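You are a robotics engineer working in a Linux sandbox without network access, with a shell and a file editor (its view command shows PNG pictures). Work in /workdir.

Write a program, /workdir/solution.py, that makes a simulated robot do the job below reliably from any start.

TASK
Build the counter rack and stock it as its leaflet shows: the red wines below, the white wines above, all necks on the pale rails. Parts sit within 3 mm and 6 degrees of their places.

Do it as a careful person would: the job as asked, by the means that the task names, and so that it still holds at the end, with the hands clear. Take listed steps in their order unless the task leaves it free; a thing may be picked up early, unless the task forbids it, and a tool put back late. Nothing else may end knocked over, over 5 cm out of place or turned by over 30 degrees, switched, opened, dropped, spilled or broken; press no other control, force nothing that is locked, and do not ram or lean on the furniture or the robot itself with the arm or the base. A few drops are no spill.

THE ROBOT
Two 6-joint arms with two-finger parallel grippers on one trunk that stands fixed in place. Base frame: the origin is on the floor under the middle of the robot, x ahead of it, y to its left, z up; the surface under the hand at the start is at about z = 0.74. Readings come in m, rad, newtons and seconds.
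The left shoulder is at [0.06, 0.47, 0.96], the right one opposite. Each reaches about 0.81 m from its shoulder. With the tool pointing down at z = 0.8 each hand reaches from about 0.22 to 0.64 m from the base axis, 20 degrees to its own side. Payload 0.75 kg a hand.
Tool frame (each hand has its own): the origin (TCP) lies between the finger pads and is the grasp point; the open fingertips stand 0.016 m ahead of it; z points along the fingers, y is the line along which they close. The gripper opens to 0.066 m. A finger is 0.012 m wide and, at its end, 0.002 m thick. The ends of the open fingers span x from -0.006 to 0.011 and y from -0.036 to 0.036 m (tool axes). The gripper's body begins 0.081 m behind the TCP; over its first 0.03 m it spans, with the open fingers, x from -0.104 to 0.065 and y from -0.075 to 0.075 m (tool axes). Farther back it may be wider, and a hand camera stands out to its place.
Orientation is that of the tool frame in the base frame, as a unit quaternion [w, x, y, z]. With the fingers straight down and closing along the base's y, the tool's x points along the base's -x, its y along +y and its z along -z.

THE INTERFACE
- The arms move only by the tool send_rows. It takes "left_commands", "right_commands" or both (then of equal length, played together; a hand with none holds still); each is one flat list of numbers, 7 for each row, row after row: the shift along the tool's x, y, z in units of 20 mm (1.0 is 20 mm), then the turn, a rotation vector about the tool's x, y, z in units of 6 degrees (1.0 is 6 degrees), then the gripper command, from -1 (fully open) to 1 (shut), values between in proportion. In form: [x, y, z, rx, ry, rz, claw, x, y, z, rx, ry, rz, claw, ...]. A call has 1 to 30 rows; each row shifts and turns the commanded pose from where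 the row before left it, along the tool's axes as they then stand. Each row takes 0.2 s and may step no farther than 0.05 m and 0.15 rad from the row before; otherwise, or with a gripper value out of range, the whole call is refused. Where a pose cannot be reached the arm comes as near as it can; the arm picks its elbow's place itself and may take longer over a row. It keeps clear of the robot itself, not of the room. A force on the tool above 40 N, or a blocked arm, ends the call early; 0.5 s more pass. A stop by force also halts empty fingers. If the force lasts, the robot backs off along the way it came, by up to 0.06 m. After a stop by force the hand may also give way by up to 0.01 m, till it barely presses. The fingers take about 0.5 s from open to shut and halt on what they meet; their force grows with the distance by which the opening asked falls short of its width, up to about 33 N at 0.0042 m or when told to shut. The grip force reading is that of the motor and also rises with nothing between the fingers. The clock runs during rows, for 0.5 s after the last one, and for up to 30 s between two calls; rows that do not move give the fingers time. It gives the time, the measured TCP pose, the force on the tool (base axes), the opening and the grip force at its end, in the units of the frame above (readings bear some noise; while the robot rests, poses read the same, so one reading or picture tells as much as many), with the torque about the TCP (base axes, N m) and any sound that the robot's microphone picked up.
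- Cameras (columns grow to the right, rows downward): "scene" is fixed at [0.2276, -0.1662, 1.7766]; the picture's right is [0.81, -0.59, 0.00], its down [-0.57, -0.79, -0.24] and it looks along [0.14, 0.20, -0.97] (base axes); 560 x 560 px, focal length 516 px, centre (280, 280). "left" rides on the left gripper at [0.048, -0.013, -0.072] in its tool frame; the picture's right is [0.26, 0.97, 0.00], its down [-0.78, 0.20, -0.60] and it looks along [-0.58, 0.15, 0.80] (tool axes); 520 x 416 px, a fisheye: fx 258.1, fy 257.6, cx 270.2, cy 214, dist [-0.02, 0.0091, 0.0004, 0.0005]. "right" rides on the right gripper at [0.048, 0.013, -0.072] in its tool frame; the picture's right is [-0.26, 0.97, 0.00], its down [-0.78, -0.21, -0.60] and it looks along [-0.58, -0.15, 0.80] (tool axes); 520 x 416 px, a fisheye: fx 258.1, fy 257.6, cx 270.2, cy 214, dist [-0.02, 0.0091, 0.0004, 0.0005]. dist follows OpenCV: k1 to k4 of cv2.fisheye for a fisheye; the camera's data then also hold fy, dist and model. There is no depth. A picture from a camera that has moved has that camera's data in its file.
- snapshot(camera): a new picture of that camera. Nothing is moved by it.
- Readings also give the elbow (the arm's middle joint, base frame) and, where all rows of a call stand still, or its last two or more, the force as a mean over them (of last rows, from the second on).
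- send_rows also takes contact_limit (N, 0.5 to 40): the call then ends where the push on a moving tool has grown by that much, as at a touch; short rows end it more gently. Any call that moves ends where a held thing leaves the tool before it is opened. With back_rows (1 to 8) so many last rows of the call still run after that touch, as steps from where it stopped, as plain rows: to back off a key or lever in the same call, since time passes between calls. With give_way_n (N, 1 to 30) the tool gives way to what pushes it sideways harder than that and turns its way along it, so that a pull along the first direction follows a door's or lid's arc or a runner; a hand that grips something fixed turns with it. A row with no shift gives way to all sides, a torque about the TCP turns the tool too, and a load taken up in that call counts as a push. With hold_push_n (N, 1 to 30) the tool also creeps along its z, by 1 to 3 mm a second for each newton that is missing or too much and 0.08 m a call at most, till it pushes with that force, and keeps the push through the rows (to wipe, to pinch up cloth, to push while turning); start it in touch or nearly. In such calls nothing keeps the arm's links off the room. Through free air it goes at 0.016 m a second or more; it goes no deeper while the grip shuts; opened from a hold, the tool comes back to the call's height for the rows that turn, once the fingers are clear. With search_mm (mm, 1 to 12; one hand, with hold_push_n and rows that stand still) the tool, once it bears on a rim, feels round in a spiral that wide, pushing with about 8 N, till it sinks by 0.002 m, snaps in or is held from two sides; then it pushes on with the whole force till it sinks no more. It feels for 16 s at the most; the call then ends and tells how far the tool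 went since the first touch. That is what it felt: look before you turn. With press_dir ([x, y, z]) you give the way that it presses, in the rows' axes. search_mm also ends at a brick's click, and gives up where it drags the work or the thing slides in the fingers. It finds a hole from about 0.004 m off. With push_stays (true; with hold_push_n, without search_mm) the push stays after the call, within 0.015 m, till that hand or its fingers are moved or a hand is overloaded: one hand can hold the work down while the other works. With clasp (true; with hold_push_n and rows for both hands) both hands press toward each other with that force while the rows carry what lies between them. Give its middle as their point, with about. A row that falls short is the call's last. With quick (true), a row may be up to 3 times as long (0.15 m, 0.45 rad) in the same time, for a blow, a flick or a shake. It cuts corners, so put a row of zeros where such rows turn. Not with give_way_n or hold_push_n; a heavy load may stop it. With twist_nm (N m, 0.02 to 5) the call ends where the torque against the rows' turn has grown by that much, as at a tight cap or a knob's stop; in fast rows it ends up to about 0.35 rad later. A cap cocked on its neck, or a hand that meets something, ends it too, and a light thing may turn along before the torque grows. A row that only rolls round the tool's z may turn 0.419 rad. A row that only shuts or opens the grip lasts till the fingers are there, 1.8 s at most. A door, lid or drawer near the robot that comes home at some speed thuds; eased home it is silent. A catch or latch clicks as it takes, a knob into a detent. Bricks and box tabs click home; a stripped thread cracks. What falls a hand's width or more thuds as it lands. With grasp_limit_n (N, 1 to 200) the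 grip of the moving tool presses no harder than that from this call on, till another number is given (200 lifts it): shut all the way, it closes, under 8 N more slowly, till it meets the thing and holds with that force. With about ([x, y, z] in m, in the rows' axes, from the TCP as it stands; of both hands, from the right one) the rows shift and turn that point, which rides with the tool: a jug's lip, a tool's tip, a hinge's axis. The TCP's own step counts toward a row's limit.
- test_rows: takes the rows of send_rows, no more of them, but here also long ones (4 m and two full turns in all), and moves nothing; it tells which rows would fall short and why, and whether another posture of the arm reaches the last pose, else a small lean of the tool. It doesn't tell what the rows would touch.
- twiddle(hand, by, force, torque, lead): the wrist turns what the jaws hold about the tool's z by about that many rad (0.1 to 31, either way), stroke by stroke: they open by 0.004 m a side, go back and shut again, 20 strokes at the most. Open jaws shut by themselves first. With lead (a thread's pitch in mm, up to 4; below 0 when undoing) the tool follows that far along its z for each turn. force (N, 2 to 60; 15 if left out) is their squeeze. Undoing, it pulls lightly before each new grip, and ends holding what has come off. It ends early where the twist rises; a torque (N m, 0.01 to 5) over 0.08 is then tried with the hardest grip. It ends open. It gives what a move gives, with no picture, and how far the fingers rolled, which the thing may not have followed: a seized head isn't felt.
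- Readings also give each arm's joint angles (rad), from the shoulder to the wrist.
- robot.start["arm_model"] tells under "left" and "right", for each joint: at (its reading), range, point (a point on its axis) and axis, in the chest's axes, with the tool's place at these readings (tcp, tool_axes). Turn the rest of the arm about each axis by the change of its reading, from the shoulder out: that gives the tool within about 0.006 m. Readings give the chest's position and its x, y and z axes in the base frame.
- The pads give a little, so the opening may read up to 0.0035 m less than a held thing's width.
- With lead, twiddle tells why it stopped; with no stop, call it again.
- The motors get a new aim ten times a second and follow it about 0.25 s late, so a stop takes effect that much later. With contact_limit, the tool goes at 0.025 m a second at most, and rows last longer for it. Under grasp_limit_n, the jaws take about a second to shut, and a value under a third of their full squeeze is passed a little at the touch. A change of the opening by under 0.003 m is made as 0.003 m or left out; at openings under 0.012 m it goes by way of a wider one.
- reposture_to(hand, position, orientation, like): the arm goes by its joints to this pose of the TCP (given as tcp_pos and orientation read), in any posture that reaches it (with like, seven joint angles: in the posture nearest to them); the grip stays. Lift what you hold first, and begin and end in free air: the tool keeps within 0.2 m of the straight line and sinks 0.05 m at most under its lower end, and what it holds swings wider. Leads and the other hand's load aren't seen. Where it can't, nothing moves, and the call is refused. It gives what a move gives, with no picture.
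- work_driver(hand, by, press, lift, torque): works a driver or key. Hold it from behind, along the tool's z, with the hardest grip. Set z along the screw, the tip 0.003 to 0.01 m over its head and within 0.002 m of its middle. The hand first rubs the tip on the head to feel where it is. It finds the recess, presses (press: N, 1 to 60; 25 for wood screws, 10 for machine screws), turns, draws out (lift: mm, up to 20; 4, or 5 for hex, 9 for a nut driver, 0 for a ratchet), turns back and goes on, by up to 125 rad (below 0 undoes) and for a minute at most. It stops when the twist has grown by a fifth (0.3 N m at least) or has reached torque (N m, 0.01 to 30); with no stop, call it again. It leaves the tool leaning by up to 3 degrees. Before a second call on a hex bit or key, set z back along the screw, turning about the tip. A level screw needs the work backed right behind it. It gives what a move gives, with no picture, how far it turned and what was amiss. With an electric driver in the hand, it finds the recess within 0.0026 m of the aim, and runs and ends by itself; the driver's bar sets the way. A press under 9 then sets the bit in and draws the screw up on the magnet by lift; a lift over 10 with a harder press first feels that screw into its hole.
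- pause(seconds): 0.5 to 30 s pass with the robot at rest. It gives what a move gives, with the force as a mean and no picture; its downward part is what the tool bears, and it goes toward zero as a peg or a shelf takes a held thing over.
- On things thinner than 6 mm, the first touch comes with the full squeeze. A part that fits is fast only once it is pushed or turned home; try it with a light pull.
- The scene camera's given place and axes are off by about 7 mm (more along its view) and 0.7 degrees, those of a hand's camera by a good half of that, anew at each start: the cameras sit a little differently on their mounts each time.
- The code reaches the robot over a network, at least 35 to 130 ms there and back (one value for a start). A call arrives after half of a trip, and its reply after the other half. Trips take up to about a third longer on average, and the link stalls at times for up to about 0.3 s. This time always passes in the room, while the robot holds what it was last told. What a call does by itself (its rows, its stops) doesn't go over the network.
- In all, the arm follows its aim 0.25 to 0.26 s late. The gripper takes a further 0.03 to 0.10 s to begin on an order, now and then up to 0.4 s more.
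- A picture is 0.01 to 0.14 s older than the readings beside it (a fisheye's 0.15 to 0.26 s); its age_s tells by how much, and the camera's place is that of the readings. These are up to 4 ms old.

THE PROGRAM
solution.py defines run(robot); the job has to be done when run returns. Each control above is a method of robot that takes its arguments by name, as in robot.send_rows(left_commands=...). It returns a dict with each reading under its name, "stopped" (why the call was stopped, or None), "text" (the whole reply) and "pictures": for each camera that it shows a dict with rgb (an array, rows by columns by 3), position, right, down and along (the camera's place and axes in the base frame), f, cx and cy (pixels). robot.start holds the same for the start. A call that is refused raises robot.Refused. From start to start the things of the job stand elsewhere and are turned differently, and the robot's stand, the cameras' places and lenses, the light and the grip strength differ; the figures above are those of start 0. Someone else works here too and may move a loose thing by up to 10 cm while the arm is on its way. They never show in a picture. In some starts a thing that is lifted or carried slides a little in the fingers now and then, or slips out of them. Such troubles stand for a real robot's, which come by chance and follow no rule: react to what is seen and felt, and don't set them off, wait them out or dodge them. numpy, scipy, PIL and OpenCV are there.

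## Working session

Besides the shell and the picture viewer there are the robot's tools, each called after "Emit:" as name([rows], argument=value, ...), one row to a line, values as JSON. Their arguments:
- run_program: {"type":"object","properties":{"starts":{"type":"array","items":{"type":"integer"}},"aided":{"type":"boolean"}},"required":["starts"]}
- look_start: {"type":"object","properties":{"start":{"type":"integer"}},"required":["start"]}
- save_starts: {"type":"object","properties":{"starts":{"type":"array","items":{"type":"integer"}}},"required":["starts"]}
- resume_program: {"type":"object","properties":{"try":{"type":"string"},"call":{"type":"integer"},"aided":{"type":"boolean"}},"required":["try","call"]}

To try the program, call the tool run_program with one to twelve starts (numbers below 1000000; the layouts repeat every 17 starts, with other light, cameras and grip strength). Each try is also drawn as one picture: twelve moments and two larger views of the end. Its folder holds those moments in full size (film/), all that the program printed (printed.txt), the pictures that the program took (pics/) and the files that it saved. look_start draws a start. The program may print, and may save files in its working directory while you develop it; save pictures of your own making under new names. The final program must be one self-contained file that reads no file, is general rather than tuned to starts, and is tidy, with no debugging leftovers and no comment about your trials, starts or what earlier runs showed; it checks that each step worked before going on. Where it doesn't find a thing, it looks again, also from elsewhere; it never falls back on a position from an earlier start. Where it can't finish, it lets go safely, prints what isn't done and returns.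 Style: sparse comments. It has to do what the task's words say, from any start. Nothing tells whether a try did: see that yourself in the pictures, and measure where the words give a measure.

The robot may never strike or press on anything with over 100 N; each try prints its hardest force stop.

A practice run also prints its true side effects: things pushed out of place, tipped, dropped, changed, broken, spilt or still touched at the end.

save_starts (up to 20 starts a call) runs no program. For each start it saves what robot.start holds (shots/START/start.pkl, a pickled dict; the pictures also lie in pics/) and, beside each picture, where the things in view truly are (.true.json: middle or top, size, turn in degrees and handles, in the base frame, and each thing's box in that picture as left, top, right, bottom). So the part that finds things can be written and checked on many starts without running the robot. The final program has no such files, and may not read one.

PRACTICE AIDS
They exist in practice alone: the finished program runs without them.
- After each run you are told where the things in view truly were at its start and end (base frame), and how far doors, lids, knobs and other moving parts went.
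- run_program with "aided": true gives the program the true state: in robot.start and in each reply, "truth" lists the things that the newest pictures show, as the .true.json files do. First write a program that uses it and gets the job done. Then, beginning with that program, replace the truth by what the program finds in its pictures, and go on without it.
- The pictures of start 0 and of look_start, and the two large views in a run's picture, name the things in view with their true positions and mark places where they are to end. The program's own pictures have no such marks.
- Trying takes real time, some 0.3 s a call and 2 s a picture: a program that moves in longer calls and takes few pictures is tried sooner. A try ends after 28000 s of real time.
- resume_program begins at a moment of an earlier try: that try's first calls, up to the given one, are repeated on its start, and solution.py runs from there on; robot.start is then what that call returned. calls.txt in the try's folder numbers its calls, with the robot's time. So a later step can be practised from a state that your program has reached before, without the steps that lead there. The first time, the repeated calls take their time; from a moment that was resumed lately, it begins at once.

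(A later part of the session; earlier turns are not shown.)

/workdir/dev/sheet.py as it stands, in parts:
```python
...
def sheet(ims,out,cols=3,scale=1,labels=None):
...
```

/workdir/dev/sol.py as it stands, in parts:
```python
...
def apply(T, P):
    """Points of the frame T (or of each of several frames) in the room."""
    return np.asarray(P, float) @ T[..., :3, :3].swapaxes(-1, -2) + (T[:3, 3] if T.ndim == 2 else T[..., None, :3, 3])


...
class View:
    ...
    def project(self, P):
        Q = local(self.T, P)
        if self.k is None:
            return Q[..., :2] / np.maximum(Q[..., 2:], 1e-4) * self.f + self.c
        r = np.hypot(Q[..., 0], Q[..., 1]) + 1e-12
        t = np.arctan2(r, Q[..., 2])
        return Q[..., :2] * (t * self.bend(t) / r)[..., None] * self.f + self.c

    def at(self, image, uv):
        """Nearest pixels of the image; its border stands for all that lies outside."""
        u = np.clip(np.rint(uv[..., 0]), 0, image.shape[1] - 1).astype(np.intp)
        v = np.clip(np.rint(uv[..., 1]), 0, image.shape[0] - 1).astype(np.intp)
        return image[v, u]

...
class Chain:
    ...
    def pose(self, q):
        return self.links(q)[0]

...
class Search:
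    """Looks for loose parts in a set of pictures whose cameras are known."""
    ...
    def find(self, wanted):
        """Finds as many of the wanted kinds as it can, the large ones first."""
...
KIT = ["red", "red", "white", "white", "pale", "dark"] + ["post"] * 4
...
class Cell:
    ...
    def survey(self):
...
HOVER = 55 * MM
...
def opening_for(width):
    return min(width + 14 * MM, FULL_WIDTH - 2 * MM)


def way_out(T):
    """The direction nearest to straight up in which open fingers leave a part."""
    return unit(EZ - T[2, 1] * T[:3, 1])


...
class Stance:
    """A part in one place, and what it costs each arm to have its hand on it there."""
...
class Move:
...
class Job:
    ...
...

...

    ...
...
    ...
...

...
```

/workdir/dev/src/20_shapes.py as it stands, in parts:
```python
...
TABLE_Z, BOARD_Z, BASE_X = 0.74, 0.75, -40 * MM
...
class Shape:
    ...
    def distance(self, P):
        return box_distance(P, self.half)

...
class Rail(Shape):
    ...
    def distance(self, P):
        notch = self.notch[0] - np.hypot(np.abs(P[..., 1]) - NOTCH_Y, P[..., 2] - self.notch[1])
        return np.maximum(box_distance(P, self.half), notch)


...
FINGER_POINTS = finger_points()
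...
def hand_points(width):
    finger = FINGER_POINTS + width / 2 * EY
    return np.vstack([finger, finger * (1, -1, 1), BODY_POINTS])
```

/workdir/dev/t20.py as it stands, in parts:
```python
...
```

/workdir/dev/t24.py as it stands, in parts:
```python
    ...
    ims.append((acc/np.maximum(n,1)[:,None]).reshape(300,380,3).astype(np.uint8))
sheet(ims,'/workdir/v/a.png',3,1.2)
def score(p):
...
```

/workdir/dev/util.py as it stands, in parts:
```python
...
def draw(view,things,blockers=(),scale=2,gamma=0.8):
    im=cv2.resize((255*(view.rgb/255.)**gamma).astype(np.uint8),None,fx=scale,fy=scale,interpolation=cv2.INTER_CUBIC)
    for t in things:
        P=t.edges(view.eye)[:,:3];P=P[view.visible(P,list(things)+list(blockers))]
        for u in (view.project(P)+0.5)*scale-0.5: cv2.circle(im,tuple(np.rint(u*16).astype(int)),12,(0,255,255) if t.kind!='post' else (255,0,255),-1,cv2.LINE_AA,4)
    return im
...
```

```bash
    def look(self, arm, focus=None, doubt=None):
        """Makes sure that the thing in focus and the held one are where they are thought to be."""
        marks = self.register(arm, self.snapshot(arm.name), arm.q, arm.travel, focus, doubt)
        if marks is None:
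            raise Trouble("the %s hand's picture does not match the work place" % arm.name)
        for thing in (focus, arm.held):
            if thing and marks[thing][0] < 0.3:
                raise Trouble("the %s part is not where it should be" % thing.kind)
        return marks

    def find_board(self):
        pictures = self.robot.start["pictures"]
        views = [self.without_arms(View(pictures["scene"]))]
        views += [self.without_fingers(View(pictures[arm.name]), arm) for arm in self.arms]
        for arm in self.arms:
            self.park(arm)
        views += [self.without_arms(self.snapshot("scene"))] * 2
        places = grid(np.arange(0.28, 0.66, 0.015), np.arange(-0.35, 0.355, 0.015), [BOARD_Z])
        T = find_sheet(views, felt_tone, BOARD_HALF, frames(places, [rz(a) for a in YAWS]), 0.5)
        near = frames(grid(*[np.arange(-48, 49, 4) * MM] * 2, [0]), [rz(a) for a in np.arange(-6, 7) * DEG])
        seen = find_sheet([views[0], views[-1]], felt_tone, BOARD_HALF, T @ near)
        self.board = Thing("board", frame((T[:3, 3] + seen[:3, 3]) / 2, seen[:3, :3]))
        self.base = Thing("base", self.board.T @ frame(BASE_X * EX))
        self.scene_pose = self.board.T @ inv(seen) @ views[0].T

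    def overview(self):
        """The scene camera's picture, if it can be matched to the board."""
        view = self.without_arms(self.snapshot("scene"))
        fixed, pivot = [self.board, self.base], self.board.p
        S = spread((8, 8, 15), (0.7, 0.7, 2))
        options = []
        for seed in range(4):
            view.T = self.scene_pose
            view.T = twisted(view.T, -hunt([view], fixed, self.parts, S * (0.2, 1, 1, 2)[seed], pivot, seed), pivot)
            marks, _ = fit([view], fixed, blockers=self.parts, camera=S, pivot=pivot)
            options.append((sum(share * min(count / 60, 1) for share, count in marks.values()), view.T))
        grade, view.T = max(options, key=lambda option: option[0])
        if grade < 0.8:
            return []
        self.scene_pose = view.T
        return [view]

    def tour(self, arm):
        """The hand's pictures of its side of the board; each survey looks from other places."""
        rng = np.random.default_rng(self.surveys)
        shots = []
        for station in STATIONS:
            x, y, turn, tilt = station + min(self.surveys, 1) * rng.uniform(-1, 1, 4) * (0.04, 0.04, 25, 6)
            T = arm.within_reach(frame(self.board.p + (x, arm.side * y, 0.23), rz(arm.side * turn * DEG) @ ry(-tilt * DEG) @ DOWN))
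            if self.parts:
                self.route(arm, T)
            else:
                arm.sweep([arm.joints_for(T)])
            shots.append((self.snapshot(arm.name), arm.q, arm.travel))
        if not arm.calibration.records:
            arm.mount = find_mount([view for view, _, _ in shots], arm.mount, arm.width)
        views = []
        for shot in shots + shots:
            if shot[0] not in views and self.register(arm, *shot):
                views.append(shot[0])
        self.park(arm)
        return [self.without_fingers(view, arm) for view in views]

    def survey(self):
        """Measures every known part anew and searches for the missing ones."""
        for arm in self.arms:
            self.park(arm)
        views = [view for arm in self.arms for view in self.tour(arm)]
        self.surveys += 1
        if not views:
            raise Trouble("the work board with the rack's base is not in sight")
        views = self.overview() + views
        if not self.leaflet:
            places = grid(np.arange(0.55, 0.95, 0.01), np.arange(-0.35, 0.355, 0.015), [TABLE_Z + LEAFLET_HALF[0] * np.sin(LEAFLET_LEAN)])
            self.leaflet = Thing("leaflet", find_sheet(views, paper_tone, LEAFLET_HALF, frames(places, [rz(a) @ ry(-LEAFLET_LEAN) for a in YAWS[5:-4]])))
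            S = spread((8, 8, 2), (0.1, 0.5, 2))
            self.leaflet.T = twisted(self.leaflet.T, hunt(views, [self.leaflet], [], S, self.leaflet.p))
            fit(views, [], [(self.leaflet, S)])
        marks, _ = fit(views, self.things()[:3], [(part, rest_spread(part, self.board, 1.5)) for part in self.parts])
        self.parts = [part for part in self.parts if marks[part][0] > 0.35
                      or part.seat and (marks[part][0] > 0.15 or marks[part][1] < 40)]
        missing = list(KIT)
        for part in self.parts:
            missing.remove(part.kind)
        self.parts += Search(views, self.board, self.things()[1:]).find(missing)
E
cat > dev/src/60_plan.py <<'E'


# ---------------------------------------------------------------- choosing how to take and set down

HOVER = 55 * MM
BOTTLE_BALANCE = -18 * MM


class Grips:
    """Ways to hold a part: the tool's frames in the part's frame, with their widths and costs."""

    def __init__(self, rows):
        self.frames, self.widths, self.costs = (np.array(column) for column in zip(*rows))


def pinch(point, closing, approach, depth):
    """The tool's frame with the point between the pads, by the depth ahead of the TCP."""
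    x = np.cross(closing, approach)
    return frame(point - depth * approach - PAD_X * x, np.c_[x, closing, approach])


def post_grips():
    for tilt in range(-88, 89, 8):
        blind = np.exp(-((tilt - 31) / 14) ** 2)
        yield (pinch(5 * MM * EZ, EY, ry(tilt * DEG) @ -EZ, (11 if abs(tilt) > 44 else 8) * MM), 2 * POST_R,
               min(((tilt + 12) / 40) ** 2, 3) + blind)


def bottle_grips():
    for tilt, roll, side in itertools.product(range(-48, 49, 8), range(-28, 29, 7), (1, -1)):
        R = rz(roll * DEG) @ ry(tilt * DEG)
        yield pinch(BOTTLE_BALANCE * EZ, R @ EY * side, R @ EX, 4 * MM), 2 * BOTTLE_R, (tilt / 35) ** 2 + (roll / 18) ** 2


def rail_grips():
    for face, y, tilt, side in itertools.product(range(4), (0, -74, 74, -90, 90), range(-54, 55, 9), (1, -1)):
        R = ry(face * np.pi / 2) @ rx(tilt * DEG)
        yield (pinch(y * MM * EY + 2 * MM * ry(face * np.pi / 2) @ EZ, R @ EX * side, R @ -EZ, 9 * MM),
               2 * RAIL_HALF[2 * (face % 2)], (tilt / 35) ** 2 + (y / 60) ** 2)


GRIPS = {"post": Grips(post_grips())}
GRIPS.update(dict.fromkeys(BOTTLES, Grips(bottle_grips())))
GRIPS.update(dict.fromkeys(RAILS, Grips(rail_grips())))
HULL = hand_points(0.04)[cv2.convexHull(hand_points(0.04)[:, [0, 2]].astype(np.float32), returnPoints=False)[:, 0]]


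def opening_for(width):
    return min(width + 14 * MM, FULL_WIDTH - 2 * MM)


def way_out(T):
    """The direction nearest to straight up in which open fingers leave a part."""
    return unit(EZ - T[2, 1] * T[:3, 1])


def alike(kind, purpose):
    """Turns of a part that serve as well to take, seat, lay down or hand over, with their costs."""
    if kind == "post":
        return [(rz(a * DEG) @ rx(end), 0) for a in range(0, 360, 10) for end in (0, np.pi)]
    if kind in BOTTLES:
        return [(rz(a * DEG), 6 * (a != 0) + abs(a) / 10) for a in ((0,) if purpose == "take" else range(-28, 29, 7))]
    if purpose in ("take", "lay"):
        return [(ry(a * DEG), (a / 12) ** 2) for a in range(-28, 29, 7)]
    return [(np.eye(3), 0)] + [(rz(np.pi), 0)] * (purpose == "seat")


class Stance:
    """A part in one place, and what it costs each arm to have its hand on it there."""

    def __init__(self, cell, part, T, purpose, grips=None, things=None):
        self.part, self.T = part, T
        self.grips = grips or GRIPS[part.kind]
        self.things = things or cell.things(part)
        turns, costs = zip(*alike(part.kind, purpose))
        self.variants = T @ frames([np.zeros(3)], turns)
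        if purpose == "lay":
            self.variants[:, 2, 3] += (part.shape.skin @ T[2, :3]).min() - (part.shape.skin @ self.variants[:, 2, :3].T).min(0)
        self.tools = self.variants[:, None] @ self.grips.frames
        heights = self.tools[..., 2, :3] @ HULL.T + self.tools[..., 2, 3:]
        fair = (self.tools[..., 2, 2] < -0.35) & (heights.min(-1) > TABLE_Z)
        extra = np.array(costs)[:, None] + sum(4 * np.exp(-(((self.tools - failed) * (2, 2, 2, 15)) ** 2).sum((2, 3)))
                                               for failed in cell.shunned)
        self.checked = np.zeros(fair.shape, bool)
        self.costs = {}
        for arm in cell.arms:
            self.costs[arm] = np.full(fair.shape, np.inf)
            if fair.any():
                self.costs[arm][fair] = arm.strain(self.tools[fair])
            self.costs[arm] += extra

    def check(self, k, n):
        """Adds the cost of coming close to other things."""
        T = self.tools[k, n]
        P = apply(T, hand_points(opening_for(self.grips.widths[n])))
        body = np.arange(len(P)) >= 2 * len(FINGER_POINTS)
        around, below = clearance(P + np.array([0, 0.4, 0.8])[:, None, None] * HOVER * way_out(T), self.things)
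        own = Thing(self.part.kind, self.T).distance(P[body])
        room = np.array([(around[:, ~body].min() - 2.5 * MM) / 0.004, (below[:, ~body].min() - 0.5 * MM) / 0.003,
                         (min(around[:, body].min(), below[:, body].min(), own.min()) - 6 * MM) / 0.008])
        self.checked[k, n] = True
        for costs in self.costs.values():
            costs[k, n] += 3 * np.exp(-room).sum() if room.min() > 0 else np.inf


def best_grip(arm, stances):
    """The cheapest grip that serves the arm in all the stances: its cost, its number and the variant in each."""
    for _ in range(400):
        total = stances[0].grips.costs + sum(stance.costs[arm].min(0) for stance in stances)
        n = total.argmin()
        variants = [stance.costs[arm][:, n].argmin() for stance in stances]
        unchecked = [(stance, k) for stance, k in zip(stances, variants) if not stance.checked[k, n]]
        if total[n] == np.inf or not unchecked:
            return total[n], n, variants
        unchecked[0][0].check(unchecked[0][1], n)
    return np.inf, n, variants


class Move:
    """The best way for one of the arms to hold a part through all the stances."""

    def __init__(self, arms, *stances):
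        (self.cost, n, variants), self.arm = min(((best_grip(arm, stances), arm) for arm in arms), key=lambda option: option[0][0])
        first, last = stances[0], stances[-1]
        self.part, self.grip, self.width = first.part, first.grips.frames[n], first.grips.widths[n]
        self.approach = inv(first.T) @ first.tools[variants[0], n]
        self.end = last.variants[variants[-1]]


def free_places(cell, part, aloft, count):
    """Poses clear of the other things: lying on the board, or aloft between the arms."""
    rng = np.random.default_rng(cell.surveys)
    R = levelled(part) if part.kind in RAILS and abs(part.axis[2]) < 0.7 else np.eye(3) if part.kind in RAILS else LYING
    poses = []
    for x, y, z, yaw, roll in rng.uniform(-1, 1, (3000, 5)):
        T = frame(cell.board.p + BOARD_HALF * (x, y, 0), rz(np.pi * yaw) @ R)
        T[2, 3] -= (part.shape.skin @ R[2]).min()
        if aloft:
            T = frame((0.36 + 0.08 * x, 0.12 * y, 0.92 + 0.04 * z), rz(np.pi * yaw) @ ry(np.pi * roll / 2))
        P = apply(T, part.shape.skin[::3])
        around, below = clearance(P + 2 * MM * EZ, cell.things(part))
        on_board = (np.abs(local(cell.board.T, P)[:, :2]) < BOARD_HALF[:2] - 5 * MM).all()
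        if around.min() > 20 * MM and below.min() > 1.5 * MM and (aloft or on_board):
            poses.append(T)
            if len(poses) == count:
                break
    return poses
E
cat > dev/src/70_job.py <<'E'


# ---------------------------------------------------------------- the job

PIN = PIN_END - POST_HALF
RAIL_TOP = 2 * (PLATE_HALF[2] + RAIL_HALF[2])
STOREY = 2 * (POST_HALF + RAIL_HALF[2])
BOTTLE_X, BOTTLE_Z = -1.7 * MM, 45.6 * MM
NECK_TO_PALE = rz(np.pi) @ LYING
EASY, HARD = 5, 14  # costs of a move
SETBACKS = 14


class Slot:
    """A place in the rack, in the frame of its base."""

    def __init__(self, kind, p, R=np.eye(3)):
        self.kind, self.pose, self.tries = kind, frame(p, R), 0


# The leaflet's steps.
STEPS = ([Slot("red", (BOTTLE_X, y, BOTTLE_Z), NECK_TO_PALE) for y in (-NOTCH_Y, NOTCH_Y)],
         [Slot("post", (x, y, RAIL_TOP + POST_HALF)) for x in (-RAIL_X, RAIL_X) for y in (-HOLE_Y, HOLE_Y)],
         [Slot(kind, (x, 0, RAIL_TOP + STOREY - RAIL_HALF[2])) for kind, x in zip(RAILS, (-RAIL_X, RAIL_X))],
         [Slot("white", (BOTTLE_X, y, BOTTLE_Z + STOREY), NECK_TO_PALE) for y in (-NOTCH_Y, NOTCH_Y)])
SLOTS = [slot for step in STEPS for slot in step]
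# The points of a part that have to meet their marks; the heights at which they are lined up, and how closely.
LEADS = {"post": ([(0, 0, -PIN_END)], [(PIN + 3 * MM, (0.55, 0.55, 1.5))])}
LEADS.update(dict.fromkeys(RAILS, ([(0, y, -RAIL_HALF[2]) for y in (-HOLE_Y, HOLE_Y)], [(PIN + 3 * MM, (0.65, 0.65, 1.8))])))
LEADS.update(dict.fromkeys(BOTTLES, ([(0, 0, z) for z in (-RAIL_X, RAIL_X)], [(15 * MM, (2, 1.5, 3)), (4 * MM, (0.8, 1.2, 2))])))
FEELERS = np.array([(0, 0, 0), (0, 0, 0), (1.3, 0, 0), (-1.3, 0, 0), (0, 1.3, 0), (0, -1.3, 0)]) * MM


def off_place(part, T):
    """How far the part is from the pose, along the pose's axes, and the angle that matters for its kind."""
    turn = angle(part.axis, Thing(part.kind, T).axis)
    if part.kind not in BOTTLES:
        turn = min(turn, np.pi - turn)
    if part.kind in RAILS:
        turn = max(turn, angle(part.T[:3, 2], T[:3, 2]) / 3)
    return local(T, part.p), turn


class Job:
    def __init__(self, robot):
        self.cell = Cell(robot)
        self.tries = dict.fromkeys(SLOTS, 0)

    def place(self, slot):
        return self.cell.base.T @ slot.pose

    def occupant(self, slot):
        return next((part for part in self.cell.parts if part.seat is slot), None)

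    def judge(self, part):
        """Notes the slot in which the part sits, as last seen. A bottle is tried again if it lies near the limit."""
        part.seat = None
        for slot in SLOTS:
            if slot.kind == part.kind:
                off, turn = off_place(part, self.place(slot))
                limit = 4.5 if part.kind not in BOTTLES else 1.7 if self.tries[slot] < 3 else 2.8
                if norm(off[:2]) < 4 * MM and abs(off[2]) < limit * MM and turn < (5 if part.kind == "post" else 2.5) * DEG:
                    part.seat = slot
        self.cell.tidy(part)

    def take(self, move, giver=None):
        cell, arm, part = self.cell, move.arm, move.part

        def above(height):
            T = part.T @ move.approach
            return shifted(T, height * way_out(T))

        def look(doubt):
            cell.look(arm, part, spread(doubt, 0.5 * doubt) if giver else rest_spread(part, cell.board, doubt))

        if not giver:
            cell.park(cell.other(arm))
        arm.opening = opening_for(move.width)
        cell.route(arm, above(HOVER))
        for doubt in (3.5, 1.5):
            look(doubt)
            if norm(twist(arm.T, above(HOVER)) * (1, 1, 0.3, 0.1, 0.1, 0.1)) < 3 * MM:
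                break
            arm.glide(above(HOVER))
        cell.shunned.append(above(0))
        arm.glide(above(22 * MM))
        arm.settle(above(20 * MM), PAD, np.array([2, 2, 5]) * MM, tries=2)
        arm.glide(above(4 * MM))
        look(1.5)
        arm.settle(above(0), PAD, np.array([1.0, 1.0, 1.5]) * MM, tries=3)
        seen = inv(arm.T) @ part.T @ move.approach
        arm.grip(0)
        if not -6 * MM < arm.width - move.width < 9 * MM:
            raise Trouble("the fingers missed the %s part" % part.kind)
        arm.held, arm.grasp, part.seat = part, arm.width, None
        slant = twist(move.grip, move.approach)[3:] @ EY * (part.kind in RAILS)
        d = twist(frame(PAD), seen @ frame(PAD)) * (1, 0, 1, 0, 1, 0)
        arm.hold = twisted(inv(move.grip), d, PAD) @ frame(R=ry(-slant / 2))
        if giver:
            self.let_go(giver)
            cell.park(giver)
        else:
            arm.glide(shifted(arm.T, 0.8 * HOVER * EZ))
        S = spread((1.2, 0.3, 1.2), (1, 2, 1), arm.T[:3, :3])
        S[3:] += np.outer((arm.T @ arm.hold)[:3, 1], np.r_[0, 0, 0, 0, 0, slant / 2])
        cell.look(arm, part, S)
        cell.shunned.pop()

    def let_go(self, arm):
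        arm.held = None
        arm.grip(opening_for(arm.width + 2 * MM))
        arm.glide(shifted(arm.T, HOVER * way_out(arm.T)))

    def put(self, move, slot=None):
        """Sets the held part into the slot, or lays it down where the move ends."""
        cell, arm, part = self.cell, move.arm, move.part
        pose = inv(cell.base.T) @ move.end
        leads, stages = LEADS[part.kind]
        if slot:
            leads = local(pose, apply(slot.pose, leads))
            self.tries[slot] += 1
        else:
            stages = [(5 * MM, (3, 3, 2))]

        def above(height, aside=0):
            return shifted(cell.base.T @ pose, height * EZ + aside) @ inv(arm.hold)

        def line_up(height, aside, tolerance):
            arm.glide(above(height + 1 * MM, aside))
            for _ in range(4):
                arm.settle(above(height, aside), apply(arm.hold, leads), tolerance)
                cell.look(arm)
                if arm.settle(above(height, aside), apply(arm.hold, leads), tolerance, tries=0) < 1.5:
                    break

        cell.shunned.append(above(0))
        cell.route(arm, above(stages[0][0] + 25 * MM))
        for attempt, aside in enumerate(FEELERS * (part.kind not in BOTTLES)):
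            cell.look(arm, part, spread((1.5, 0.3, 1.5), (0.6, 2, 0.6), arm.T[:3, :3]))
            for height, tolerance in stages[-1:] if attempt else stages:
                line_up(height, aside, np.array(tolerance) * MM)
            arm.glide(above(-1 * MM, aside), step=3 * MM, free=False)
            cell.look(arm)
            off = (apply(part.T, leads) - apply(cell.base.T @ pose, leads)) @ cell.base.T[:3, :3]
            askew = part.kind in BOTTLES and attempt < 3 and abs(off[:, 0].mean()) > 1.3 * MM
            if not slot or off[:, 2].max() < 0.55 * PIN and not askew:
                break
            arm.glide(shifted(arm.T, (stages[-1][0] + 3 * MM - off[:, 2].mean()) * EZ), step=4 * MM)
        else:
            raise Trouble("the %s part does not go in" % part.kind)
        if off[:, 2].min() > 2 * MM:
            arm.glide(shifted(arm.T, -off[:, 2].min() * EZ), step=3 * MM, free=False)
        cell.shunned.pop()
        part.T = cell.base.T @ pose if slot else frame(move.end[:3, 3], levelled(Thing(part.kind, move.end)))
        self.let_go(arm)
        cell.look(arm, part, spread(1.2, 1) if slot else spread(4, 3))
        if slot and part.kind in BOTTLES and norm(off_place(part, self.place(slot))[0][:2]) < 4 * MM:
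            part.seat = slot
            cell.tidy(part)
            cell.look(arm, part, spread((1.5, 0.2, 0.1), 0.1))
        self.judge(part)

    def detour(self, part, slot, first):
        """The best first leg of a way to the slot, and the other hand's move if it has to take the part over.

        first gives the move that brings the part to a stop.
        """
        cell = self.cell
        goal = Stance(cell, part, self.place(slot), "seat") if slot else None
        options = [(np.inf, None, None)]
        for T in free_places(cell, part, False, 40):
            move = first(T, "lay")
            if move.cost < np.inf:
                onward = Move(cell.arms, Stance(cell, part, T, "take"), goal).cost if slot else 0
                options.append((move.cost + min(onward, 100), move, None))
        if slot and part.kind in RAILS and min(option[0] for option in options) > 2 * HARD:
            for T in free_places(cell, part, True, 150):
                move = first(T, "pass")
                if move.cost < np.inf:
                    things = cell.things(part) + [Thing("hand", T @ move.grip, Hand(move.width))]
                    onward = Move([cell.other(move.arm)], Stance(cell, part, T, "pass", things=things), goal)
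                    options.append((move.cost + onward.cost, move, onward))
        return min(options, key=lambda option: option[0])

    def deliver(self, arm, slot):
        """Brings the held part to the slot, or as far as it can get as it is held. With no slot, lays it down."""
        cell, part = self.cell, arm.held

        def first(T, purpose):
            return Move([arm], Stance(cell, part, T, purpose, Grips([(inv(arm.hold), arm.width, 0)])))

        if slot:
            move = first(self.place(slot), "seat")
            if move.cost < np.inf:
                return self.put(move, slot)
        _, move, onward = self.detour(part, slot, first)
        if not move:
            raise Trouble("no place to lay the %s part down" % part.kind)
        if not onward:
            return self.put(move)
        cell.route(arm, move.end @ move.grip)
        cell.look(arm, part, spread(1.2, 1.5))
        self.take(onward, arm)
        self.deliver(onward.arm, slot)

    def choose(self, step):
        """The next part to take, by its move, and the slot it is meant for."""
        cell = self.cell
        loose = [part for part in cell.parts if not part.seat and any(slot.kind == part.kind for slot in step)]
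        empty = [slot for slot in step if not self.occupant(slot)]
        sources = {part: Stance(cell, part, part.T, "take") for part in loose}
        moves = {(part, slot): Move(cell.arms, sources[part], Stance(cell, part, self.place(slot), "seat"))
                 for part in loose for slot in empty if part.kind == slot.kind}
        if not moves:
            raise Trouble("a %s part is not to be found" % empty[0].kind)
        pairings = [[pair for pair in zip(order, empty) if pair in moves]
                    for order in itertools.permutations(loose + [None] * (len(empty) - len(loose)))]
        pairs = min(pairings, key=lambda pairing: sum(min(moves[pair].cost, 99) - 1000 for pair in pairing))
        easy = [pair for pair in pairs if moves[pair].cost < EASY]
        part, slot = max(easy, key=lambda pair: moves[pair].cost) if easy else min(pairs, key=lambda pair: moves[pair].cost)
        options = [(moves[part, slot].cost, moves[part, slot])]
        for sitter in [] if easy else [other for other in cell.parts if other.seat in step and other.kind == part.kind]:
            shift = Move(cell.arms, Stance(cell, sitter, sitter.T, "take"), Stance(cell, sitter, self.place(slot), "seat"))
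            things = [thing for thing in cell.things(part) if thing is not sitter] + [Thing(part.kind, self.place(slot))]
            refill = Move(cell.arms, sources[part], Stance(cell, part, self.place(sitter.seat), "seat", things=things))
            options.append((shift.cost + refill.cost + 2, shift))
        if min(cost for cost, _ in options) > HARD:
            cost, move, _ = self.detour(part, slot, lambda T, purpose: Move(cell.arms, sources[part], Stance(cell, part, T, purpose)))
            options.append((cost + 4, move))
        cost, move = min(options, key=lambda option: option[0])
        if cost == np.inf:
            raise Trouble("a %s part is out of reach" % part.kind)
        return move, slot

    def open_step(self):
        """The first step with an empty slot, apart from those that rails or bottles already cover."""
        covered = max([k for k in (2, 3) if any(map(self.occupant, STEPS[k]))], default=0)
        return next((step for step in STEPS[covered:] if not all(map(self.occupant, step))), None)

    def free_hands(self):
        """Lays down whatever is still held and lifts the open hands."""
        cell = self.cell
        for arm in cell.arms:
            for attempt in range(4):
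                try:
                    if arm.held and not arm.emptied:
                        arm.grip(0)
                    if arm.emptied:
                        cell.parts.remove(arm.held)
                        arm.held = None
                    if arm.held and attempt < 2:
                        arm.glide(shifted(arm.T, 25 * MM * EZ))
                        self.deliver(arm, None)
                    if arm.held:
                        gap = np.minimum(*clearance(apply(arm.T @ arm.hold, arm.held.shape.skin), cell.things(arm.held))).min()
                        arm.glide(shifted(arm.T, -gap * EZ), free=False)
                    if arm.T[2, 3] < BOARD_Z + 0.2 or arm.held:
                        self.let_go(arm)
                    break
                except Trouble as trouble:
                    print(trouble)

    def work(self):
        cell = self.cell
        cell.find_board()
        for _ in range(SETBACKS):
            try:
                cell.survey()
                for part in cell.parts:
                    self.judge(part)
                if not self.open_step():
                    break
                for _ in range(2 * len(SLOTS)):
                    step = self.open_step()
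                    if step:
                        move, slot = self.choose(step)
                        self.take(move)
                        self.deliver(move.arm, slot)
            except Trouble as trouble:
                print(trouble)
                self.free_hands()
        for arm in cell.arms:
            cell.park(arm)
        left = [slot.kind for slot in SLOTS if not self.occupant(slot)]
        print("not done, still to be set: " + ", ".join(left) if left else "the rack is built and stocked")


def run(robot):
    Job(robot).work()
E
sed -i 's/        self.kind, self.pose, self.tries = kind, frame(p, R), 0/        self.kind, self.pose = kind, frame(p, R)/' dev/src/70_job.py
dev/build.sh
cat > dev/t20.py <<'E'
from util import *
class Rb:
    def __init__(s,st): s.start=st
def job_for(s):
    st=pickle.load(open(f'/workdir/shots/{s}/start.pkl','rb'))
    j=Job(Rb(st));c=j.cell;tt=true_things(truth(s))
    c.board=[t for t in tt if t.kind=='board'][0];c.base=[t for t in tt if t.kind=='base'][0]
    c.base.T=frame(c.base.p,np.eye(3));c.board.T=frame(c.board.p,np.eye(3))
    c.parts=[t for t in tt if t.kind not in('board','base')]
    for t in c.parts:
        if t.kind in BOTTLES: t.T=frame(t.p,rz(np.pi)@LYING)
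    sv=survey(s+17)
    c.leaflet=Thing('leaflet',c.board.T@inv(sv[1][0].T)@sv[1][2].T)
    if s==1:
        pass
    return j
if __name__=='__main__':
  for s in map(int,sys.argv[1:]):
    j=job_for(s);c=j.cell;t0=time.time();out=[]
    try:
      for _ in range(16):
        step=j.open_step()
        if not step: break
        m,slot=j.choose(step);part=m.part;part.seat=None
        tag=''
        if norm(m.end[:3,3]-j.place(slot)[:3,3])<1e-3: part.seat=slot;c.tidy(part);part.T=j.place(slot)
        elif m.end[2,3]<0.8: part.T=frame(m.end[:3,3],levelled(Thing(part.kind,m.end)));c.tidy(part);tag='LAY'
        else: part.seat=slot;part.T=j.place(slot);tag='AIR'
        if part.kind in BOTTLES and abs(m.end[2,0]+1)>1e-3: tag+='ROLL'
        out.append(f"{part.kind[:2]}:{m.cost:.1f}{m.arm.name[0]}{tag}")
    except Trouble as e: out.append(str(e))
    print(s,'%.1fs'%(time.time()-t0),' '.join(out),flush=True)
E
cd dev; (python t20.py 0 1 2 3 4 5 6 7 8 > /tmp/a.txt 2>&1 &) ; python t20.py 9 10 11 12 13 14 15 16; sleep 20; cat /tmp/a.txt
```

```text
9 2.5s re:3.6l re:1.5l po:0.5r po:0.3l po:0.2r po:0.2l da:1.5l pa:0.7r wh:0.5r wh:1.6r
10 2.5s re:1.3l re:0.5r re:2.1l po:1.1r po:0.4r po:0.2l po:0.2l da:2.7l pa:1.3r wh:0.9r wh:1.4r
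11 2.0s re:1.3l re:1.5l po:3.9r po:0.9l po:0.3l po:0.2r da:0.8l pa:0.4r wh:1.4r wh:1.5r
12 2.3s re:1.3l re:1.5l po:0.9l po:0.5l po:0.2r po:0.2l da:0.8l pa:0.9r wh:1.4r wh:1.5r
13 2.1s re:2.2l re:1.5l po:4.4r po:0.5l po:0.2r po:0.1r da:2.0l pa:1.9r wh:2.3r wh:1.5r
14 2.2s re:1.3l re:0.5r re:2.1l po:0.5r po:0.5r po:0.3l po:0.2r da:2.5l pa:1.1r wh:0.9r wh:1.4r
15 3.0s re:1.3l re:0.5r re:2.1l po:0.3r po:0.3r po:0.2l po:0.2l da:3.5l pa:3.2r wh:0.9r wh:1.4r
16 2.8s re:1.3l re:0.5r re:2.1l po:3.5l po:0.3r po:0.2r po:0.1l pa:3.9r da:3.3l wh:0.9r wh:1.4r
0 2.6s re:1.3l re:1.5l po:0.9r po:0.4l po:0.4l po:0.2r da:0.8l pa:0.8r wh:1.4r wh:1.5r
1 3.0s re:7.5l re:0.2r re:3.6l po:0.4l po:0.3l po:0.3r a post part is out of reach
2 1.9s re:3.7r re:6.9l po:1.1r po:0.8r po:0.3r po:0.2r da:2.8r pa:0.3r wh:0.3r wh:1.6r
3 2.1s re:8.0l re:0.4r re:7.6l po:0.8l po:0.3r po:0.2l po:0.2r pa:1.9r da:9.1l wh:0.7r wh:1.4r
4 2.4s re:2.2l re:0.5r re:2.1l po:0.3r po:0.2l po:0.1l po:0.1r da:2.3l pa:0.3r wh:0.9r wh:1.4r
5 1.9s re:1.9l re:0.2r re:2.9l po:3.5l po:0.7r po:0.3r po:0.2l da:2.3l pa:0.5r wh:0.4r wh:1.5r
6 2.7s re:2.2l re:1.5l po:0.6r po:0.3l po:0.2r po:0.2l pa:1.8r da:11.3r wh:2.3r wh:1.5r
7 2.6s re:3.7r re:6.9l po:0.8r po:0.7r po:0.4r po:0.2r da:3.6r pa:0.4r wh:0.3r wh:1.6r
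8 1.3s re:1.3l re:1.5l po:0.4r po:0.3r po:0.1r a post part is out of reach
```

```bash
cd /workdir/dev && cat > t27.py <<'E'
from t20 import *
def why(c,part,arm,stances):
    total=stances[0].grips.costs+sum(s.costs[arm].min(0) for s in stances)
    print(arm.name,'finite grips',np.isfinite(total).sum(),[np.isfinite(s.costs[arm].min(0)).sum() for s in stances])
    s=stances[0];cost=s.costs[arm]+s.grips.costs+sum(t.costs[arm].min(0) for t in stances[1:])
    for i in np.argsort(cost.ravel())[:8]:
        k,n=np.unravel_index(i,cost.shape)
        if cost[k,n]==np.inf: break
        T=s.tools[k,n];P=apply(T,hand_points(opening_for(s.grips.widths[n])));body=np.arange(len(P))>=2*len(FINGER_POINTS)
        Q=P+np.array([0,0.4,0.8])[:,None,None]*HOVER*way_out(T)
        print('  %.1f'%cost[k,n],k,n,'z',T[:3,2].round(2),'x',T[:3,0].round(2),{t.kind+str(i):(round(1e3*t.distance(Q[:,~body]).min(),1),round(1e3*t.distance(Q[:,body]).min(),1)) for i,t in enumerate(s.things) if t.distance(Q).min()<0.012},'table',round(1e3*(Q[...,2].min()-TABLE_Z),1))
if __name__=='__main__':
  for s,idx in ((1,None),(8,None)):
    j=job_for(s);c=j.cell
    for part in c.parts:
        if part.kind=='post':
            src=Stance(c,part,part.T,'take');costs=[Move(c.arms,src,Stance(c,part,j.place(sl),'seat')).cost for sl in STEPS[1]]
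            print(s,part.p,np.round(costs,1))
            if min(costs)==np.inf:
                for arm in c.arms: why(c,part,arm,[Stance(c,part,part.T,'take')])
E
python t27.py
```

```text
1 [0.494  0.045  0.7855] [0.9 0.2 0.9 0.4]
1 [ 0.525  -0.128   0.7855] [0.2 0.2 0.2 0.3]
1 [0.391  0.293  0.7755] [2.1 0.3 inf 0.5]
1 [ 0.386  -0.287   0.7855] [0.3 0.3 0.3 0.4]
8 [0.598 0.026 0.752] [inf inf inf inf]
left finite grips 7 [np.int64(7)]
  2.7 62 4 z [ 0.81 -0.17 -0.56] x [0.51 0.68 0.53] {'board0': (np.float64(-4.5), np.float64(-4.6)), 'base1': (np.float64(49.9), np.float64(-9.1)), 'dark7': (np.float64(-10.9), np.float64(18.4))} table -8.1
  3.0 62 3 z [ 0.73 -0.27 -0.63] x [0.62 0.65 0.44] {'board0': (np.float64(-4.6), np.float64(-3.6)), 'base1': (np.float64(54.8), np.float64(-10.0)), 'dark7': (np.float64(-9.6), np.float64(17.8))} table -5.1
  3.1 60 3 z [ 0.68 -0.15 -0.72] x [0.64 0.59 0.49] {'board0': (np.float64(-3.6), np.float64(6.4)), 'base1': (np.float64(61.3), np.float64(-8.4)), 'dark7': (np.float64(-10.8), np.float64(22.8))} table -3.1
  3.4 60 2 z [ 0.58 -0.23 -0.78] x [0.73 0.56 0.38] {'board0': (np.float64(-3.7), np.float64(21.8)), 'base1': (np.float64(68.9), np.float64(-4.6)), 'dark7': (np.float64(-8.4), np.float64(15.6))} table -3.0
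  3.7 64 4 z [ 0.85 -0.27 -0.46] x [0.49 0.74 0.46] {'board0': (np.float64(-4.5), np.float64(-4.1)), 'base1': (np.float64(45.0), np.float64(-8.6)), 'dark7': (np.float64(-10.8), np.float64(9.6))} table -18.0
  3.8 62 2 z [ 0.64 -0.35 -0.69] x [0.71 0.61 0.35] {'board0': (np.float64(-4.4), np.float64(3.6)), 'base1': (np.float64(61.9), np.float64(-5.8)), 'dark7': (np.float64(-10.6), np.float64(11.2))} table -5.0
  4.1 62 0 z [ 0.41 -0.51 -0.76] x [0.86 0.48 0.15] {'board0': (np.float64(-4.2), np.float64(14.9)), 'dark7': (np.float64(-10.5), np.float64(-4.0))} table -4.4
  4.2 60 1 z [ 0.48 -0.31 -0.83] x [0.81 0.53 0.27] {'board0': (np.float64(-1.5), np.float64(28.6)), 'base1': (np.float64(77.8), np.float64(5.5)), 'dark7': (np.float64(-9.1), np.float64(12.5))} table -2.7
right finite grips 1 [np.int64(1)]
  5.4 16 17 z [ 0.6   0.47 -0.64] x [-0.63 -0.21 -0.74] {'board0': (np.float64(3.6), np.float64(-0.1)), 'post4': (np.float64(14.2), np.float64(-1.9)), 'dark7': (np.float64(-3.4), np.float64(47.2))} table 1.2
  5.9 12 17 z [ 0.48  0.68 -0.56] x [-0.75 -0.02 -0.67] {'board0': (np.float64(-2.8), np.float64(-4.3)), 'post4': (np.float64(16.0), np.float64(-6.4)), 'post5': (np.float64(92.8), np.float64(5.7)), 'pale6': (np.float64(47.5), np.float64(10.0)), 'dark7': (np.float64(1.8), np.float64(53.7))} table -3.8
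8 [ 0.428  -0.399   0.7755] [0.3 0.4 0.3 0.8]
8 [ 0.533  -0.074   0.7855] [0.5 0.4 0.4 0.8]
8 [ 0.485  -0.142   0.7855] [0.1 0.2 0.1 0.7]
```

```bash
cd /workdir/dev && cat > t28.py <<'E'
from t27 import *
views,fixed,tt=survey(25)
ims=[]
for v in views:
    u=v.project(np.array([0.59,0.04,0.752]))
    if v.at(v.usable,u):
        im=draw(v,[t for t in tt if t.kind=='post'],scale=4);u=(u*4).astype(int)
        ims.append(cv2.getRectSubPix(im,(420,420),tuple(map(float,u))))
sheet(ims,'/workdir/v/a.png',3,1,list(range(len(ims))))
found=Search(views,fixed[0],fixed[1:]).find(KIT)
for t in found:
    if t.kind=='post': print(t.p,t.axis)
for t in tt:
    if t.kind=='post': print('true',t.p,t.axis)
print(fixed[0].p,fixed[2].T)
j=job_for(1);c=j.cell
for _ in range(6):
    m,slot=j.choose(j.open_step());print(m.part.p,slot.pose[:3,3],m.cost);m.part.seat=slot;m.part.T=j.place(slot)
for part in c.parts:
    if part.kind=='post' and not part.seat:
        sl=[s for s in STEPS[1] if not j.occupant(s)][0];print(part.p,j.place(sl)[:3,3])
        for arm in c.arms: why(c,part,arm,[Stance(c,part,part.T,'take'),Stance(c,part,j.place(sl),'seat')])
E
python t28.py
```

```text
[ 0.5444 -0.0842  0.7855] [-0.0021 -0.0009  1.    ]
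[ 0.4964 -0.1522  0.7854] [-0.0002  0.0006  1.    ]
[ 0.4394 -0.4089  0.7753] [-0.0002  0.0044  1.    ]
[0.6092 0.0171 0.7509] [ 0.8503  0.5137 -0.1144]
true [0.609 0.016 0.752] [-0.8764 -0.466  -0.1219]
true [ 0.439  -0.409   0.7755] [0. 0. 1.]
true [ 0.544  -0.084   0.7855] [0. 0. 1.]
true [ 0.496  -0.152   0.7855] [0. 0. 1.]
[ 0.42 -0.01  0.75] [[ 0.4878  0.1388 -0.8619  0.7331]
 [-0.067   0.9903  0.1215  0.0411]
 [ 0.8704 -0.0015  0.4924  0.8691]
 [ 0.      0.      0.      1.    ]]
[0.415  0.233  0.7755] [-0.0017  0.036   0.0456] 7.538834023043766
[ 0.4173 -0.064   0.7956] [-0.0017 -0.036   0.0456] 0.2044604141549481
[0.415  0.145  0.7755] [-0.0017  0.036   0.0456] 3.5582554711768486
[0.494  0.045  0.7855] [0.0575 0.089  0.0625] 0.39830244951407934
[0.391  0.293  0.7755] [-0.0575  0.089   0.0625] 0.3024769988013108
[ 0.386  -0.287   0.7855] [ 0.0575 -0.089   0.0625] 0.2965281103420019
[ 0.525  -0.128   0.7855] [ 0.3615 -0.189   0.8125]
left finite grips 0 [np.int64(0), np.int64(8)]
right finite grips 16 [np.int64(16), np.int64(17)]
  0.2 56 10 z [ 0.11  0.09 -0.99] x [-0.78 -0.61 -0.14] {'post5': (np.float64(37.3), np.float64(7.9)), 'red9': (np.float64(-6.2), np.float64(36.9))} table 42.1
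  0.2 54 10 z [ 0.12  0.07 -0.99] x [-0.87 -0.46 -0.14] {'post5': (np.float64(32.9), np.float64(7.9)), 'red9': (np.float64(-4.7), np.float64(34.7))} table 42.1
  0.2 58 10 z [ 0.09  0.1  -0.99] x [-0.66 -0.74 -0.14] {'post5': (np.float64(42.0), np.float64(7.9)), 'red9': (np.float64(-9.1), np.float64(39.0))} table 42.1
  0.2 52 10 z [ 0.13  0.04 -0.99] x [-0.94 -0.31 -0.14] {'red9': (np.float64(-2.6), np.float64(34.6))} table 42.1
  0.2 60 10 z [ 0.07  0.12 -0.99] x [-0.52 -0.84 -0.14] {'post5': (np.float64(40.5), np.float64(7.9)), 'red9': (np.float64(-11.8), np.float64(40.5))} table 42.1
  0.2 50 10 z [ 0.14  0.02 -0.99] x [-0.98 -0.14 -0.14] {'red9': (np.float64(0.1), np.float64(34.7))} table 42.1
  0.2 62 10 z [ 0.05  0.13 -0.99] x [-0.37 -0.92 -0.14] {'post5': (np.float64(36.1), np.float64(7.9)), 'red9': (np.float64(-14.9), np.float64(42.5))} table 42.1
  0.2 48 10 z [ 0.14 -0.   -0.99] x [-0.99  0.03 -0.14] {'red8': (np.float64(9.9), np.float64(44.3)), 'red9': (np.float64(-1.1), np.float64(34.8))} table 42.1
```

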